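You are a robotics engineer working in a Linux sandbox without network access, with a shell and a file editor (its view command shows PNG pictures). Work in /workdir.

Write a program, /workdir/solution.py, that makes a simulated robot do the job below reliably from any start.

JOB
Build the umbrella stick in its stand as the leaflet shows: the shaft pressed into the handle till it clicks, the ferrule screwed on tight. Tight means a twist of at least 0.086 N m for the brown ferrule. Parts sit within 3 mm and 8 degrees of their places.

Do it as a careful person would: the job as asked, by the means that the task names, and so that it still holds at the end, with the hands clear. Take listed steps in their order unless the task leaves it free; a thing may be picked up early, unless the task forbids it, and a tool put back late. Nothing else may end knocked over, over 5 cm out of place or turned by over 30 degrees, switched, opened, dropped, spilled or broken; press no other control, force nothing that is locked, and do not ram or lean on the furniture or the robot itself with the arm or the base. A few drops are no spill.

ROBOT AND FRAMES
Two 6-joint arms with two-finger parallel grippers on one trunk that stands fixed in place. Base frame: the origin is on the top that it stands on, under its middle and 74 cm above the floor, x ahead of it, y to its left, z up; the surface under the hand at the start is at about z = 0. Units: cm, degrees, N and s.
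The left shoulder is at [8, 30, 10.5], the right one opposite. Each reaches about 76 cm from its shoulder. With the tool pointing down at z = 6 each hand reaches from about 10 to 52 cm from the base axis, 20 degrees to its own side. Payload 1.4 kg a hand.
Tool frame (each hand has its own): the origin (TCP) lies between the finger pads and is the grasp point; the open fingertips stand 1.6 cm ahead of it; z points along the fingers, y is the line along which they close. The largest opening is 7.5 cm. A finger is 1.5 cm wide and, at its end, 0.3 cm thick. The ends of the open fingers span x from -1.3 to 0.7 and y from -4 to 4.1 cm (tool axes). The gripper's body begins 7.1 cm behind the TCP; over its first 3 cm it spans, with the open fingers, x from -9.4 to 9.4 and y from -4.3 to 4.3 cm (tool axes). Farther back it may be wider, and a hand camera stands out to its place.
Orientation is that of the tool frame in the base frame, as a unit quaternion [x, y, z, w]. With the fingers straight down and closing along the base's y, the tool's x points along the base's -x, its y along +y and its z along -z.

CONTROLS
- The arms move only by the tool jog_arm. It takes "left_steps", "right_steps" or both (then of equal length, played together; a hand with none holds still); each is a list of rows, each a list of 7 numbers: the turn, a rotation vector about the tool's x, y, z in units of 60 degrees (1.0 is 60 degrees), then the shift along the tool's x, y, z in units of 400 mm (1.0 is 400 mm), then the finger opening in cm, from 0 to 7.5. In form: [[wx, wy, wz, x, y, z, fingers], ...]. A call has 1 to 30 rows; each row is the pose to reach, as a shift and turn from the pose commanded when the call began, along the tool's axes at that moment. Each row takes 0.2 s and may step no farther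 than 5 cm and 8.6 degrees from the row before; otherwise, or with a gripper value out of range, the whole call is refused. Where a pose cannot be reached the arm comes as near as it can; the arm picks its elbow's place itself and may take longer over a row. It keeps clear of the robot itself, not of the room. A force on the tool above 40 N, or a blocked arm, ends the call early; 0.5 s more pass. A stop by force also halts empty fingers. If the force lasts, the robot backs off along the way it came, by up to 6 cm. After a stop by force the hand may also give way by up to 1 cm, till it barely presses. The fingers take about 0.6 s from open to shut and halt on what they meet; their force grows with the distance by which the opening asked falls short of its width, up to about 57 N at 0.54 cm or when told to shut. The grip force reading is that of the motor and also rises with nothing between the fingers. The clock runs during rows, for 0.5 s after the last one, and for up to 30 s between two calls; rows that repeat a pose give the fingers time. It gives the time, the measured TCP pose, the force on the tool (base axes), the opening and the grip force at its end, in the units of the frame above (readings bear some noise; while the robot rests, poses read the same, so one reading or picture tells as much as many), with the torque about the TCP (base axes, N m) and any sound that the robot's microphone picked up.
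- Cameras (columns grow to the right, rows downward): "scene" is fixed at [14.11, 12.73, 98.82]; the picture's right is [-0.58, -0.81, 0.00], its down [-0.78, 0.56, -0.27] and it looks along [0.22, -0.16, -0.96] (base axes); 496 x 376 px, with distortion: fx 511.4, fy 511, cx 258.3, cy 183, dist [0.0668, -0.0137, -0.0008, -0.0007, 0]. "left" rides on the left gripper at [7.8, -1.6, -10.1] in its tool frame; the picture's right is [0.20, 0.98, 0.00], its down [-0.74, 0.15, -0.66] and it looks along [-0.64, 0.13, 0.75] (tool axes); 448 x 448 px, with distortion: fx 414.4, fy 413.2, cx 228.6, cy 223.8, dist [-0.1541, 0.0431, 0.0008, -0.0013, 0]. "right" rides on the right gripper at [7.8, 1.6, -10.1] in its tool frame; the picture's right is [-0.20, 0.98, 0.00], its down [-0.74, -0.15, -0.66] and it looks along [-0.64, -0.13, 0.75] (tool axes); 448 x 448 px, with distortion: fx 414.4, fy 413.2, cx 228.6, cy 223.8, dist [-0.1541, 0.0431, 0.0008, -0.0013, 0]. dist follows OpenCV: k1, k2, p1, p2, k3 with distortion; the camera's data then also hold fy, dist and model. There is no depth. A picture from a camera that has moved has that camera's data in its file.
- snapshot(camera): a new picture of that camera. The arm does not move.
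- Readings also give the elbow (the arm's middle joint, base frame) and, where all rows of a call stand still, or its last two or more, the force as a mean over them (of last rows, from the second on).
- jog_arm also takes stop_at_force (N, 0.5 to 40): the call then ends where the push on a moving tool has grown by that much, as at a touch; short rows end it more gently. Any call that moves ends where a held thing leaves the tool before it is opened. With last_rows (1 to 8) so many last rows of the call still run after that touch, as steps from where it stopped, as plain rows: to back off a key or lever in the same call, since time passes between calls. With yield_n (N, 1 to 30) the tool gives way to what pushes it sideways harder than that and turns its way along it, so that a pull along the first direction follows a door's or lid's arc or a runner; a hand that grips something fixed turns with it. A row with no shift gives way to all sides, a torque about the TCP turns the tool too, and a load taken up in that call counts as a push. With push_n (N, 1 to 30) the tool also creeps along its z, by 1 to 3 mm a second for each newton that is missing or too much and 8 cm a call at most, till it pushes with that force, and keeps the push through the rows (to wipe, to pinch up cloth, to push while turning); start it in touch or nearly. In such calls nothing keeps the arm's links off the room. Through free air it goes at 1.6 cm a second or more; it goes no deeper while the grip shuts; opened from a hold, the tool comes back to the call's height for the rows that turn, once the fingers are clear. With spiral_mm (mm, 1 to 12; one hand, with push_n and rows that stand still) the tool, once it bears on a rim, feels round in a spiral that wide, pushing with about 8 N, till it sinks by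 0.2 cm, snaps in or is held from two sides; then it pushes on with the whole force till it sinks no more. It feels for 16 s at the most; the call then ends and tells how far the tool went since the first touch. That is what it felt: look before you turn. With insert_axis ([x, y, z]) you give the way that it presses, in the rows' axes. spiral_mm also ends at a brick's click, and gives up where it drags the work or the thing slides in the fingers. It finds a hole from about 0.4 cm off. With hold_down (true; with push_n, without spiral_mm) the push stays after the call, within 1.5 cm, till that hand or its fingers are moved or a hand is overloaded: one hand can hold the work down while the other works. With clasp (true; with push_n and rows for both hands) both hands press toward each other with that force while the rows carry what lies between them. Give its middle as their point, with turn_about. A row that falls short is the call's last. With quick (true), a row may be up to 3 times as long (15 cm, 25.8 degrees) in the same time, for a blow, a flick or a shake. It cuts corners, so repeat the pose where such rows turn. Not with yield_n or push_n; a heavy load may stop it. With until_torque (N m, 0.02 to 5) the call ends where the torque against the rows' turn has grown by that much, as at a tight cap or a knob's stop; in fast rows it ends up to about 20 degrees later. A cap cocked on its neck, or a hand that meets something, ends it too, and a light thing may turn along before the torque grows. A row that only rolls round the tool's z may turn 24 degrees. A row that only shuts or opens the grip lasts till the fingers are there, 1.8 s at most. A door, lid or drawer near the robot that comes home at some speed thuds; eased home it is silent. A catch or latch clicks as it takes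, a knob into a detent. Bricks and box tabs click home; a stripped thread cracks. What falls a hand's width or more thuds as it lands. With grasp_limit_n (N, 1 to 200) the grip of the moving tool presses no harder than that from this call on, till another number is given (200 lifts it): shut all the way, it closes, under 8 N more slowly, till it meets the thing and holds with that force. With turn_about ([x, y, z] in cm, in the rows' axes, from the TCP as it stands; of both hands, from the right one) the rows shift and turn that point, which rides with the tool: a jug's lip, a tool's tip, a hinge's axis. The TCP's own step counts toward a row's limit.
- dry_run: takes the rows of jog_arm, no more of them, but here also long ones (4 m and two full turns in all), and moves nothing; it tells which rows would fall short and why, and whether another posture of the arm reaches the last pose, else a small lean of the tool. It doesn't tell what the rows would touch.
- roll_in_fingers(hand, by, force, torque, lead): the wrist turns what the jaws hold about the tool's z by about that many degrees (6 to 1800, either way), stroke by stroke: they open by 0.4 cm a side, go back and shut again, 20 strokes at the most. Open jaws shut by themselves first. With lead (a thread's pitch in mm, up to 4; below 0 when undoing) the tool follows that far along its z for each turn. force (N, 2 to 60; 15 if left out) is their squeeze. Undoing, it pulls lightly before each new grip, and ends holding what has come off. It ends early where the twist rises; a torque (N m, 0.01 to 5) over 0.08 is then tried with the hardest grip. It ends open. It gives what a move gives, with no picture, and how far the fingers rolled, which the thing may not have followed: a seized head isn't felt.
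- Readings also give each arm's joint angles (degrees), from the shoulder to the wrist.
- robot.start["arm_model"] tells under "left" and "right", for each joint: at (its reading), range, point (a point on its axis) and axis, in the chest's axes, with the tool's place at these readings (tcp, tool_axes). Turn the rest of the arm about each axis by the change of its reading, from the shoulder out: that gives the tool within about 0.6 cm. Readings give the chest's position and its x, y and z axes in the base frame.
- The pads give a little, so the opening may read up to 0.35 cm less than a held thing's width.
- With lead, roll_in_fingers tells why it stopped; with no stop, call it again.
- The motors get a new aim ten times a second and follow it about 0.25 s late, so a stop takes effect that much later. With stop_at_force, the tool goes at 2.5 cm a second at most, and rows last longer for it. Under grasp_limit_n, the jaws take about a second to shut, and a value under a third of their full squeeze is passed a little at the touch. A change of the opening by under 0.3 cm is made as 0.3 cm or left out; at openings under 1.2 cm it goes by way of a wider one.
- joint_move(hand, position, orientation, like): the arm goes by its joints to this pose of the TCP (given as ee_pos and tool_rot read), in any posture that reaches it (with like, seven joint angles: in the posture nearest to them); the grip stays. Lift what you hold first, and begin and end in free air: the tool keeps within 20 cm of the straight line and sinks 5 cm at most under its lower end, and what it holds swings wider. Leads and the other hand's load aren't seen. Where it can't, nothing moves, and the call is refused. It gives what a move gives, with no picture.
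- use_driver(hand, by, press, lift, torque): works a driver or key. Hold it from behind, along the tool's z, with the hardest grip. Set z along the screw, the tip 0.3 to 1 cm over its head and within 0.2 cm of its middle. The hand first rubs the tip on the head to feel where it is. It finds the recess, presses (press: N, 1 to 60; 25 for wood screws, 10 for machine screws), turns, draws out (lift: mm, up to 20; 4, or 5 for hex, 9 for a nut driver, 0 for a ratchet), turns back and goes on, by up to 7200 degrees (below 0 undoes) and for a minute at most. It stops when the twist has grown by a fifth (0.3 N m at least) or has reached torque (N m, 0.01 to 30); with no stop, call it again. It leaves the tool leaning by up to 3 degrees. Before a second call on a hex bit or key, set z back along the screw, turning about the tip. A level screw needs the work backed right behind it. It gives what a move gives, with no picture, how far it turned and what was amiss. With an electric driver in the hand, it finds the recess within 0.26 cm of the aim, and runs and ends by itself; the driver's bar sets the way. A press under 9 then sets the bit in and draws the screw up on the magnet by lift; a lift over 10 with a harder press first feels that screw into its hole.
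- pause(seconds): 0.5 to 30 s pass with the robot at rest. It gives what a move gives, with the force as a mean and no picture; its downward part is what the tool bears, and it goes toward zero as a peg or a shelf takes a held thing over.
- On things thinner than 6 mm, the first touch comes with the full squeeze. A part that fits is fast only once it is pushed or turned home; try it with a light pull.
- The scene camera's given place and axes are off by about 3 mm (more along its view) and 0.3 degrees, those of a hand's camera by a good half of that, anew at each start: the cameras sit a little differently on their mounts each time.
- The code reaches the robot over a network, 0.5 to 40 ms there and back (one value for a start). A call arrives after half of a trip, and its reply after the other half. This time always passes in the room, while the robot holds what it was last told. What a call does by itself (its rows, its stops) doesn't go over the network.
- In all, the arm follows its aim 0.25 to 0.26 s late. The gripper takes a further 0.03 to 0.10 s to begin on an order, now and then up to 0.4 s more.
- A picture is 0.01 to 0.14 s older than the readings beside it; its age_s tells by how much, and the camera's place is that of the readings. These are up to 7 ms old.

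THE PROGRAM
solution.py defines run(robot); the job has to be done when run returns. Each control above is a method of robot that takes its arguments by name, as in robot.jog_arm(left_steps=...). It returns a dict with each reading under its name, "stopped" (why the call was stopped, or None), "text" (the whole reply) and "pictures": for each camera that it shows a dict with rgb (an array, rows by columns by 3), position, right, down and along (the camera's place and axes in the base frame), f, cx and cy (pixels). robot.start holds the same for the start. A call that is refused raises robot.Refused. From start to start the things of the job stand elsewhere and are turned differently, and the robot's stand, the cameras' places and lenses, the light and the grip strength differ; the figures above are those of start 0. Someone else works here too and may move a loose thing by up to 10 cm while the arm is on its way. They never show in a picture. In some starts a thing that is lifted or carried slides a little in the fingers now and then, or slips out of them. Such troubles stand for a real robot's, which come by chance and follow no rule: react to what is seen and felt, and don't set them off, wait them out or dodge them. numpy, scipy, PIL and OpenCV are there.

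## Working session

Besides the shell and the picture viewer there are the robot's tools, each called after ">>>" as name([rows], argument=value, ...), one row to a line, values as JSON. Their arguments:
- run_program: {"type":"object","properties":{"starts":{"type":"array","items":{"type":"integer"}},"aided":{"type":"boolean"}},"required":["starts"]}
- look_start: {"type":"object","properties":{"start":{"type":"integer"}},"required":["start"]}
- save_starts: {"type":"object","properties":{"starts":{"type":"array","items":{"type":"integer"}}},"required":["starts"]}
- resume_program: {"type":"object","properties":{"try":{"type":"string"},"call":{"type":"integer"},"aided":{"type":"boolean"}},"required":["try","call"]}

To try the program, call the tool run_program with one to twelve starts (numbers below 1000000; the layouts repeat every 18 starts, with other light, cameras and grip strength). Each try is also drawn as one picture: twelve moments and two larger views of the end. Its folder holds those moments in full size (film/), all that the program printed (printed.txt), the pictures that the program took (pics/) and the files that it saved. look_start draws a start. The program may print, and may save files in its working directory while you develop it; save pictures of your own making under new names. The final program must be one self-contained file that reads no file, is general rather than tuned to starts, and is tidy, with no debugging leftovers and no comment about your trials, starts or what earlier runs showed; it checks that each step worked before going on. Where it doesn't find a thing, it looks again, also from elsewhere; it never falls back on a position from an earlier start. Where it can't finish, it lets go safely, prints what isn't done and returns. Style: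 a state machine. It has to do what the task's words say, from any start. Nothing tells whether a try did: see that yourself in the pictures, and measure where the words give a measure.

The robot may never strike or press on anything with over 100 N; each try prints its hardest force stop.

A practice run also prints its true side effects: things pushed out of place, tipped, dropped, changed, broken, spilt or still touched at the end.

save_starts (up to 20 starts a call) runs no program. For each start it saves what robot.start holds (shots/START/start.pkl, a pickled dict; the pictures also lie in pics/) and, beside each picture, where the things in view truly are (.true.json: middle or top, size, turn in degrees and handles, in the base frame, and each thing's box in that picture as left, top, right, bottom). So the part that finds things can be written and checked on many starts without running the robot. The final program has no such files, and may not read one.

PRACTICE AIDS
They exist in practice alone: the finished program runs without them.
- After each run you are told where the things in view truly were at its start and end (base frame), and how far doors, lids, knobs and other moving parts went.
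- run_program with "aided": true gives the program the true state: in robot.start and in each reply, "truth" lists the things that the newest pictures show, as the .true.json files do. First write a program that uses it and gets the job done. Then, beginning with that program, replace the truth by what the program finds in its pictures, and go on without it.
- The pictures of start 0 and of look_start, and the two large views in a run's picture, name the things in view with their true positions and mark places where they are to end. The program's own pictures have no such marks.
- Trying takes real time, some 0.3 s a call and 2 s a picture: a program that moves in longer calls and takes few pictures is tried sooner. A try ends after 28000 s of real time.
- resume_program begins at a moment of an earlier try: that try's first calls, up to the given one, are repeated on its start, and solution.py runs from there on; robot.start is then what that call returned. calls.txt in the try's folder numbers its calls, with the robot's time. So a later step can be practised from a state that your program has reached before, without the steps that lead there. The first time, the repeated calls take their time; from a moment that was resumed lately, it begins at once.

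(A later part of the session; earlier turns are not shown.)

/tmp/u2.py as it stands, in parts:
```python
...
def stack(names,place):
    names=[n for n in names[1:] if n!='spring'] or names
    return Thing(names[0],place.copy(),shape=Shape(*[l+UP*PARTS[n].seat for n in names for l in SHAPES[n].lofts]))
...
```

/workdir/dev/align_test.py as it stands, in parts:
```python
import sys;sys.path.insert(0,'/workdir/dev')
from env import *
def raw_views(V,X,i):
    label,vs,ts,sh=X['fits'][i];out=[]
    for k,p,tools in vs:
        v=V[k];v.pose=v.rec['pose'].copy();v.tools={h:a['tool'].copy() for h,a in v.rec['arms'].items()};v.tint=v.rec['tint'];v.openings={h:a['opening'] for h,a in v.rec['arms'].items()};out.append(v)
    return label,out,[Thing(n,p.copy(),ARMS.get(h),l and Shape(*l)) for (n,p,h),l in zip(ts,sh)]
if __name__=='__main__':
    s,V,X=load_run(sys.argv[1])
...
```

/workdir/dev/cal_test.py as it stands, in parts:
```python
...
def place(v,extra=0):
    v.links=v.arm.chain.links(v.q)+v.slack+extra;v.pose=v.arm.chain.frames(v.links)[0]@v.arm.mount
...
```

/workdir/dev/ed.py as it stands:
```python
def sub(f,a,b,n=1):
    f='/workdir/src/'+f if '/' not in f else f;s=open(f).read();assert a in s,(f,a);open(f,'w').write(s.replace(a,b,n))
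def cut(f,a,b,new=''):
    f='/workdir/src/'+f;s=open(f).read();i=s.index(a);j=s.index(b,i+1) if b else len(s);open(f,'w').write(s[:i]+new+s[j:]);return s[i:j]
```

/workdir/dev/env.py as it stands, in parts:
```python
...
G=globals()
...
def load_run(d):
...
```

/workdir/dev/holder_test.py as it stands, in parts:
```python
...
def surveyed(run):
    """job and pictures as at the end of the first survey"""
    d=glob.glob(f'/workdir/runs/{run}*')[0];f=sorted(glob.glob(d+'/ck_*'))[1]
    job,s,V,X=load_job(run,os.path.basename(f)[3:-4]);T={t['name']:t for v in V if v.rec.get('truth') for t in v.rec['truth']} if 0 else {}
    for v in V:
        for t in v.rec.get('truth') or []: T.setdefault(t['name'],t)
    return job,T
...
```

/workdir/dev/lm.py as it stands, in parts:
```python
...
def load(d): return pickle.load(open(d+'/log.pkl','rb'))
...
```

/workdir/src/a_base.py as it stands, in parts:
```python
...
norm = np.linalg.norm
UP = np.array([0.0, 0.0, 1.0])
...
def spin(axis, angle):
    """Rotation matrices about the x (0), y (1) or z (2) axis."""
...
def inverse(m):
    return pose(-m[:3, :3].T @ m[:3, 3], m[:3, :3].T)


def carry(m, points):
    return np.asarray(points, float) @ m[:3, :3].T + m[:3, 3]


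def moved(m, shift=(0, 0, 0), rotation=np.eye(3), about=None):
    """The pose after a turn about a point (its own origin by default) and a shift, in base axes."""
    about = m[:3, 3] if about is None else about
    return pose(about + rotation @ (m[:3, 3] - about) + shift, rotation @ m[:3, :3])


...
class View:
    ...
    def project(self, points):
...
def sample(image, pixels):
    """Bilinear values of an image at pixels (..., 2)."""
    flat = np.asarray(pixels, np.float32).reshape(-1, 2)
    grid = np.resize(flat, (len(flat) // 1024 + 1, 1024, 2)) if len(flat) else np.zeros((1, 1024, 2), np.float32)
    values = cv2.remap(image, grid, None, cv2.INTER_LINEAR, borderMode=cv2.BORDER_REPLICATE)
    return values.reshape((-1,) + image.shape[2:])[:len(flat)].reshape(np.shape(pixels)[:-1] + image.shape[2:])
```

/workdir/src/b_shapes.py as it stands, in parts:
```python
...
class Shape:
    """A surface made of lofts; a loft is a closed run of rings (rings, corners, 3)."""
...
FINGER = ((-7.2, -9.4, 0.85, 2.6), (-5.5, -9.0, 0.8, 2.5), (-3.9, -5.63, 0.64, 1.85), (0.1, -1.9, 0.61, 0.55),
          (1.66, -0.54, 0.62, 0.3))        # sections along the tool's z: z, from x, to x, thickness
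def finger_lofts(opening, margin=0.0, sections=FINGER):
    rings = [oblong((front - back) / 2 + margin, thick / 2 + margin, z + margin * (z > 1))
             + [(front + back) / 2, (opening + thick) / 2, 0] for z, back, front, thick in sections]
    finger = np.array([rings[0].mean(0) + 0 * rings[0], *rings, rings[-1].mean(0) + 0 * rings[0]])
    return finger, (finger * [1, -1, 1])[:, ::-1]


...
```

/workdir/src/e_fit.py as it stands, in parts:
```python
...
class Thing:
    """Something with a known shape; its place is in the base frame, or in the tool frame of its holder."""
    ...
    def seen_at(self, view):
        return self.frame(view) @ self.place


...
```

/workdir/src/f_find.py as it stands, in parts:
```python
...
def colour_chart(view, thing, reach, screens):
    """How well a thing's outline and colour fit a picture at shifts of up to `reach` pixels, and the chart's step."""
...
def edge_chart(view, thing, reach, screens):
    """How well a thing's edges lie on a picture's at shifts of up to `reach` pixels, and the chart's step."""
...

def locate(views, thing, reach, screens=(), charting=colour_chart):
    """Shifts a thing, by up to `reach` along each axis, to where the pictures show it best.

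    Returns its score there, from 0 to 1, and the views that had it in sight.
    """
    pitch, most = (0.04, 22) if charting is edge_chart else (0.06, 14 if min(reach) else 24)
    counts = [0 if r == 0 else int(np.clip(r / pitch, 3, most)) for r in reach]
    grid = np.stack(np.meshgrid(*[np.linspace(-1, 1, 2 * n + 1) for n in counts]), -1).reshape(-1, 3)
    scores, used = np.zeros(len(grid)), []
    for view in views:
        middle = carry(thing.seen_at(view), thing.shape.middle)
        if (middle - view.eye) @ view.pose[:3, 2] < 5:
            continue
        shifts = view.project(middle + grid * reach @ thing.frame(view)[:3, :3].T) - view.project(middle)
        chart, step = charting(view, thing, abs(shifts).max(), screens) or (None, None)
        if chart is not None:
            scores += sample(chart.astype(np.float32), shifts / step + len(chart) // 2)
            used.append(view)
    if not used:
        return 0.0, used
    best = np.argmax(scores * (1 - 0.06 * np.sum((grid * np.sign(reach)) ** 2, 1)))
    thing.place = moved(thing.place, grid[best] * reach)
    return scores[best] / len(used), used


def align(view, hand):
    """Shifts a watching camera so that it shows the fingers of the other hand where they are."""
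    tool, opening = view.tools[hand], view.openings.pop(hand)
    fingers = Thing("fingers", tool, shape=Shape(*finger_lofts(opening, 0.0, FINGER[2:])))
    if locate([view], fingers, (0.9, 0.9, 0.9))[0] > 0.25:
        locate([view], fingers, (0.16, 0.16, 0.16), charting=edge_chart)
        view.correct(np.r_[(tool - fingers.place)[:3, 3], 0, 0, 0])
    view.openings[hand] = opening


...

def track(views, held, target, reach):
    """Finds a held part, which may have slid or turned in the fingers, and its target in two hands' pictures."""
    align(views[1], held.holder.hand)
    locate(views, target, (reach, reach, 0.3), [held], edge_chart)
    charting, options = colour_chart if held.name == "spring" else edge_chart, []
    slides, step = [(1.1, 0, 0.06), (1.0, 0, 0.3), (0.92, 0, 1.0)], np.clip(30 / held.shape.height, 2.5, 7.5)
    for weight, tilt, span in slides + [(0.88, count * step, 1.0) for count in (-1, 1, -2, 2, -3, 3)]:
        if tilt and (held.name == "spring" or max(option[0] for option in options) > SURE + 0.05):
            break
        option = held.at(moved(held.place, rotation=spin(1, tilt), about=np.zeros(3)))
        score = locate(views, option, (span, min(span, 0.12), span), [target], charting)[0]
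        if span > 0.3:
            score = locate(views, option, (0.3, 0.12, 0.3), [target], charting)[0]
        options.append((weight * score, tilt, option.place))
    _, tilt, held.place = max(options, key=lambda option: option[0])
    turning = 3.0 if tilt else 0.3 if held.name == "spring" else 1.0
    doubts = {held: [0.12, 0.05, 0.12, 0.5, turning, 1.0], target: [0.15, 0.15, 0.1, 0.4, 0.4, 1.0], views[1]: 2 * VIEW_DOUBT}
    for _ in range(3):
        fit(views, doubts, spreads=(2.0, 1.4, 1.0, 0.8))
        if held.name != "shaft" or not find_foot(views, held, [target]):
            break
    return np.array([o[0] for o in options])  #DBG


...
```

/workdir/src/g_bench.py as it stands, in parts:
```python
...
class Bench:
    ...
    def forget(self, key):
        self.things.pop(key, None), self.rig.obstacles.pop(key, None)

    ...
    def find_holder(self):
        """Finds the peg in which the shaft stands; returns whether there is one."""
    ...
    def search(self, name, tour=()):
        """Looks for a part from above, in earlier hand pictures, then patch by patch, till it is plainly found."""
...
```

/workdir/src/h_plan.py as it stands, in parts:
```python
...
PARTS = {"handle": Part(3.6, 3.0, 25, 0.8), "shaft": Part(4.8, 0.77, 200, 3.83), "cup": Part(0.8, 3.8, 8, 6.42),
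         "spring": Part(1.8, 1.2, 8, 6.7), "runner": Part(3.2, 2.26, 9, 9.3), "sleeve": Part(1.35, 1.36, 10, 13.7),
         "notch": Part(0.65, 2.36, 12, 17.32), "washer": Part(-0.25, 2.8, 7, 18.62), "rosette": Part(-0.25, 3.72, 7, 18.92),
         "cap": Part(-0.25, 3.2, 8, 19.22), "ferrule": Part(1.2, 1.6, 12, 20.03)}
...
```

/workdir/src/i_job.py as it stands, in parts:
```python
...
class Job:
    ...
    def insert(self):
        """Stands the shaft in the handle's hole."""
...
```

```bash
cd /workdir; cat dev/enter_stats.py; python dev/enter_stats.py 026 027 028 | cut -c1-200 | head -30; cat > /tmp/t4.py <<'E'
import glob,re,collections,numpy as np,sys
for d in sorted(sum([glob.glob(f'/workdir/runs/{p}*') for p in sys.argv[1:]],[])):
    name=None;J=collections.Counter();N=collections.Counter();Z=collections.defaultdict(list)
    for l in open(d+'/log.txt'):
        m=re.search(r'== (SEAT|INSERT|THREAD) (\w+)',l)
        if m: name=m[2];k=0
        m=re.search(r'measure (\d+) .* held \[(.*?)\] \S+ target \[(.*?)\]',l)
        if m:
            h=np.array(m[2].split(),float);N[name]+=1
            if np.linalg.norm(h)>(.5 if k==0 else .3): J[name]+=1;Z[name].append(int(m[1]))
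            k+=1
    if J: print(d[-12:],*['%s %d/%d %s'%(n,J[n],N[n],Z[n][:2]) for n in J])
E
python /tmp/t4.py 026 027 028
```

```text
import glob,re,sys,collections
S=collections.defaultdict(list);B=collections.defaultdict(list);C=collections.defaultdict(list)
for f in sorted(sum((glob.glob(f'/workdir/runs/{p}*/log.txt') for p in sys.argv[1:]),[])):
    name=None;phase=0
    for l in open(f):
        m=re.search(r'== (\w+) (\w+)',l)
        if m: name=m[2];phase=0;first=m[1]=='CHECK'
        m=re.search(r'enter (\d) depth (\S+) beside (\S+)',l)
        if m:
            k,d,b=int(m[1]),float(m[2]),float(m[3])
            if k==0: phase+=1;S[name,phase].append(0)
            S[name,phase][-1]=k
            if d>.35: B[name,phase].append(b)
        m=re.search(r'on stand (\S+) \[(.*?)\]',l)
        if m and first: first=False;C[name].append(max(map(float,m[2].split())))
import numpy as np
for k in S: print(k,dict(sorted(collections.Counter(S[k]).items())),'beside',np.percentile(B[k],[50,90,100]).round(2))
for k in C: print(k,np.sort(C[k])[:6],np.median(C[k]))
('handle', 1) {0: 32} beside [0.13 0.19 0.22]
('shaft', 1) {0: 31, 4: 1} beside [0.04 0.07 0.1 ]
('cup', 1) {0: 32} beside [0.16 0.17 0.19]
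('cup', 2) {0: 32} beside [0.04 0.06 0.07]
('spring', 1) {0: 32} beside [0.16 0.18 0.24]
('spring', 2) {0: 31, 3: 1} beside [0.06 0.12 0.5 ]
('runner', 1) {0: 31} beside [0.16 0.18 0.21]
('runner', 2) {0: 31} beside [0.06 0.07 0.09]
('sleeve', 1) {0: 31} beside [0.14 0.16 0.17]
('sleeve', 2) {0: 31} beside [0.03 0.05 0.07]
('notch', 1) {0: 30, 1: 1, 4: 1} beside [0.05 0.09 0.65]
('washer', 1) {0: 30, 1: 1} beside [0.07 0.09 0.11]
('rosette', 1) {0: 31} beside [0.07 0.11 0.12]
('cap', 1) {0: 31} beside [0.08 0.1  0.11]
('ferrule', 1) {0: 31} beside [0.02 0.05 0.08]
handle [0.58 0.59 0.62 0.62 0.62 0.62] 0.66
shaft [0.53 0.54 0.56 0.56 0.56 0.57] 0.615
cup [0.55 0.66 0.72 0.73 0.73 0.73] 0.765
spring [0.12 0.49 0.51 0.52 0.53 0.53] 0.575
runner [0.31 0.5  0.52 0.55 0.55 0.57] 0.6
sleeve [0.57 0.58 0.6  0.6  0.61 0.62] 0.64
notch [0.09 0.54 0.55 0.55 0.56 0.56] 0.59
washer [0.61 0.62 0.64 0.65 0.65 0.65] 0.68
rosette [0.68 0.68 0.68 0.69 0.7  0.7 ] 0.72
cap [0.52 0.53 0.55 0.56 0.56 0.56] 0.58
ferrule [0.41 0.42 0.42 0.43 0.43 0.44] 0.49
026_start300 sleeve 1/8 [64]
026_start304 spring 1/8 [33]
026_start307 shaft 2/5 [12, 14]
027_start308 spring 1/9 [35]
027_start313 handle 1/4 [6] shaft 1/5 [14] notch 1/4 [72]
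027_start314 spring 2/11 [32, 33]
027_start315 spring 1/9 [39]
028_start317 spring 1/9 [37]
028_start318 sleeve 1/8 [58]
028_start322 spring 1/8 [34] sleeve 1/11 [58]
028_start323 shaft 8/23 [22, 23] notch 4/30 [88, 96] cap 1/9 [148] ferrule 1/4 [158]
028_start327 cap 1/5 [101]
```

```bash
cd /workdir; cat > dev/align_bench.py <<'E'
import sys;sys.path.insert(0,'/workdir/dev')
from align_test import *
from multiprocessing import Pool
def both_chart(view,thing,reach,screens):
    a,b=colour_chart(view,thing,reach,screens),edge_chart(view,thing,reach,screens)
    if a is None or b is None: return None
    line=np.arange(len(b[0]))-len(b[0])//2
    return np.sqrt(b[0]*sample(a[0].astype(np.float32),np.stack(np.meshgrid(line,line),-1)/a[1]+len(a[0])//2)),1.0
def one(run):
    s,V,X=load_run(run);out=[]
    for i,f in enumerate(X['fits']):
        if f[0]!='measure': continue
        label,vs,(held,target)=raw_views(V,X,i);view,hand=vs[1],held.holder.hand
        tool, opening = view.tools[hand], view.openings.pop(hand);row=[]
        for ch,r in((colour_chart,.9),(edge_chart,.9),(both_chart,1.2)):
            fingers = Thing("fingers", tool, shape=Shape(*finger_lofts(opening, 0.0, FINGER[2:])))
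            sc=locate([view], fingers, np.array((r,r,r)),(),ch)[0];e=locate([view], fingers, (0.16, 0.16, 0.16), charting=edge_chart)[0]
            d=view.project(carry(fingers.place,UP*0))-view.project(carry(tool,UP*0))
            row.append([sc,e,*d*norm(tool[:3,3]-view.eye)/view.focal[0]])
        out.append((run,i,held.name,np.array(row)))
    return out
if __name__=='__main__':
    runs=[os.path.basename(d) for p in sys.argv[1:] for d in sorted(glob.glob(f'/workdir/runs/{p}*'))]
    R=sum(Pool(2).map(one,runs,1),[]);pickle.dump(R,open('/tmp/align.pkl','wb'))
E
cat > /tmp/t5.py <<'E'
import pickle,collections,numpy as np
np.set_printoptions(precision=2,suppress=True,linewidth=170)
R=pickle.load(open('/tmp/align.pkl','rb'));G=collections.defaultdict(list)
for run,i,n,row in R: G[run,n].append((i,row))
bad=collections.defaultdict(list);M=[];S=[]
for k,v in G.items():
    A=np.array([r for _,r in v]);best=A[np.arange(len(A)),A[:,:,1].argmax(1),2:];med=np.median(best,0);M.append(np.linalg.norm(med))
    for m in range(A.shape[1]):
        e=np.linalg.norm(A[:,m,2:]-med,axis=1)
        if (e>.35).any(): bad[m].append('%s:%s %d/%d'%(k[0][-3:],k[1],(e>.35).sum(),len(e)))
    S.append(A[:,:,:2])
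print(len(R),np.percentile(M,[50,90,99,100]));print(np.percentile(np.concatenate(S),[0,1,50],axis=0).reshape(3,-1))
for m in sorted(bad): print(m,len(bad[m]),*bad[m][:25],sep=', ')
E
time OMP_NUM_THREADS=1 python dev/align_bench.py 027 028; python /tmp/t5.py
```

```text
1516 [0.17 0.34 0.89 0.94]
[[0.38 0.29 0.29 0.28 0.34 0.29]
 [0.41 0.34 0.33 0.34 0.37 0.34]
 [0.54 0.57 0.58 0.58 0.55 0.57]]
0, 4, 313:handle 1/4, 319:ferrule 1/4, 322:handle 1/4, 323:shaft 13/23
1, 14, 308:notch 2/7, 310:notch 1/6, 313:handle 1/4, 313:cup 2/7, 318:washer 1/8, 319:spring 1/7, 319:cap 1/4, 322:handle 1/4, 323:handle 1/4, 323:cup 4/8, 323:spring 1/8, 323:runner 4/7, 323:washer 4/9, 323:rosette 1/5
2, 3, 319:sleeve 1/10, 319:ferrule 1/4, 322:handle 1/4
real	1m36.142s
user	3m1.196s
sys	0m2.409s
```

```bash
cd /workdir; cat > /tmp/e.py <<'E'
import sys;sys.path.insert(0,'/workdir/dev')
from ed import *
sub('f_find.py','''def locate(views, thing''','''def joint_chart(view, thing, reach, screens):
    """How well both a thing's colour and its edges fit a picture."""
    colour, edges = (charting(view, thing, reach, screens) for charting in (colour_chart, edge_chart))
    if colour is None or edges is None:
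        return None
    line = (np.arange(len(edges[0])) - len(edges[0]) // 2) / colour[1] + len(colour[0]) // 2
    return np.sqrt(edges[0] * sample(np.float32(colour[0]), np.stack(np.meshgrid(line, line), -1))), 1.0


def locate(views, thing''')
sub('f_find.py','if locate([view], fingers, (0.9, 0.9, 0.9))[0] > 0.25:','if locate([view], fingers, (1.2, 1.2, 1.2), charting=joint_chart)[0] > 0.25:')
sub('f_find.py','charting, options = colour_chart if held.name == "spring" else edge_chart, []','charting, options = CHARTINGS.get(held.name, edge_chart), []')
sub('f_find.py','''def track(views''','''CHARTINGS = {"spring": colour_chart}


def track(views''')
E
python /tmp/e.py; cat > dev/track_bench.py <<'E'
import sys;sys.path.insert(0,'/workdir/dev')
from align_test import *
from multiprocessing import Pool
PART=os.environ.get('PARTS','').split() or [n for n in PARTS if n!='spring']
def one(run):
    s,V,X=load_run(run);out=[];groups=collections.defaultdict(list);R=np.random.default_rng(int(run[-3:]))
    for i,f in enumerate(X['fits']):
        if f[0]=='measure': groups[f[2][0][0]].append(i)
    for name,I in groups.items():
        if name not in PART: continue
        P=np.array([X['fits'][i][2][0][1] for i in I]);ref=P[norm(P[:,:3,3]-np.median(P[:,:3,3],0),axis=1).argmin()]
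        if run.endswith('323') and name=='notch': ref=X['fits'][98][2][0][1]
        for trial in range(2):
            d=np.array([R.normal()*.25,0,R.normal()*.25]);a=R.normal()*(1.5 if name=='shaft' else 4);row=[]
            for ch in (edge_chart,joint_chart):
                CHARTINGS[name]=ch;place=moved(ref,d,spin(1,a),np.zeros(3))
                for i in I[:2]:
                    label,vs,(held,target)=raw_views(V,X,i);held.place=place
                    target.shape.middle=UP*carry(inverse(target.place),held.seen_at(vs[0])[:3,3])[2]
                    track(vs,held,target,.8);place=held.place
                row.append(norm(place[:3,3]-ref[:3,3]))
            out.append((run[-3:],name,*row))
    return out
if __name__=='__main__':
    runs=[os.path.basename(d) for p in sys.argv[1:] for d in sorted(glob.glob(f'/workdir/runs/{p}*'))]
    R=sum(Pool(2).map(one,runs,1),[]);pickle.dump(R,open('/tmp/track.pkl','wb'))
    for n in PART:
        E=np.array([r[2:] for r in R if r[1]==n]);print(n,len(E),np.median(E,0),(E>.25).sum(0),[(r[0],*np.round(r[2:],1).tolist()) for r in R if r[1]==n and max(r[2:])>.25][:6])
E
time OMP_NUM_THREADS=1 timeout 570 python dev/track_bench.py 028 2>&1 | tail -12 | cut -c1-220
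```

```text
handle 22 [0.02 0.02] [1 2] [('321', 0.0, 0.3), ('323', 0.3, 0.3)]
shaft 22 [0.05 0.05] [1 1] [('327', 0.5, 0.5)]
cup 22 [0.02 0.02] [0 0] []
runner 22 [0.01 0.01] [0 0] []
sleeve 22 [0.02 0.02] [0 0] []
notch 22 [0.02 0.02] [0 0] []
washer 22 [0.03 0.03] [1 2] [('326', 0.0, 0.3), ('327', 0.0, 0.4), ('328', 0.3, 0.0)]
rosette 22 [0.02 0.02] [0 0] []
cap 22 [0.01 0.01] [0 1] [('323', 0.1, 1.6)]
ferrule 22 [0.01 0.01] [0 1] [('323', 0.0, 0.3)]
real	2m38.349s
user	4m45.887s
sys	0m1.455s
```

```bash
cd /workdir; cat > /tmp/e.py <<'E'
import sys;sys.path.insert(0,'/workdir/dev')
from ed import *
sub('f_find.py','charting, options = CHARTINGS.get(held.name, edge_chart), []','charting, options = colour_chart if held.name == "spring" else edge_chart, []')
sub('f_find.py','''CHARTINGS = {"spring": colour_chart}


def track(views''','''def track(views''')
E
python /tmp/e.py; cat > /tmp/t6.py <<'E'
import sys;sys.path.insert(0,'/workdir/dev')
from holder_test import *
for run in('028_start319','028_start320','028_start323'):
    job,T=surveyed(run);b=job.bench;b.look=lambda *a,**k:False;b.forget('holder');b.forget('shaft');t=time.time();print(b.find_holder(),T['short shaft']['centre'],time.time()-t)
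E
OMP_NUM_THREADS=1 python /tmp/t6.py; python dev/build.py; cp -r src /tmp/src_bak_029
```

```text
holder [0.6  0.27 0.25 0.24]
holder [37.18 17.17  0.9 ] 0.62 [-0.07 -0.13  0.  ]
True [36.5, 17.5, 9.7] 4.054119348526001
holder [0.56 0.34 0.24 0.21]
holder [38.02 29.35  0.9 ] 0.56 [0. 0. 0.]
True [38.6, 29.0, 9.7] 5.5514960289001465
holder [0.53 0.23 0.22 0.21]
holder [40.8  24.05  0.9 ] 0.61 [-0.27 -0.07  0.  ]
True [40.8, 23.9, 9.7] 8.802304983139038
```

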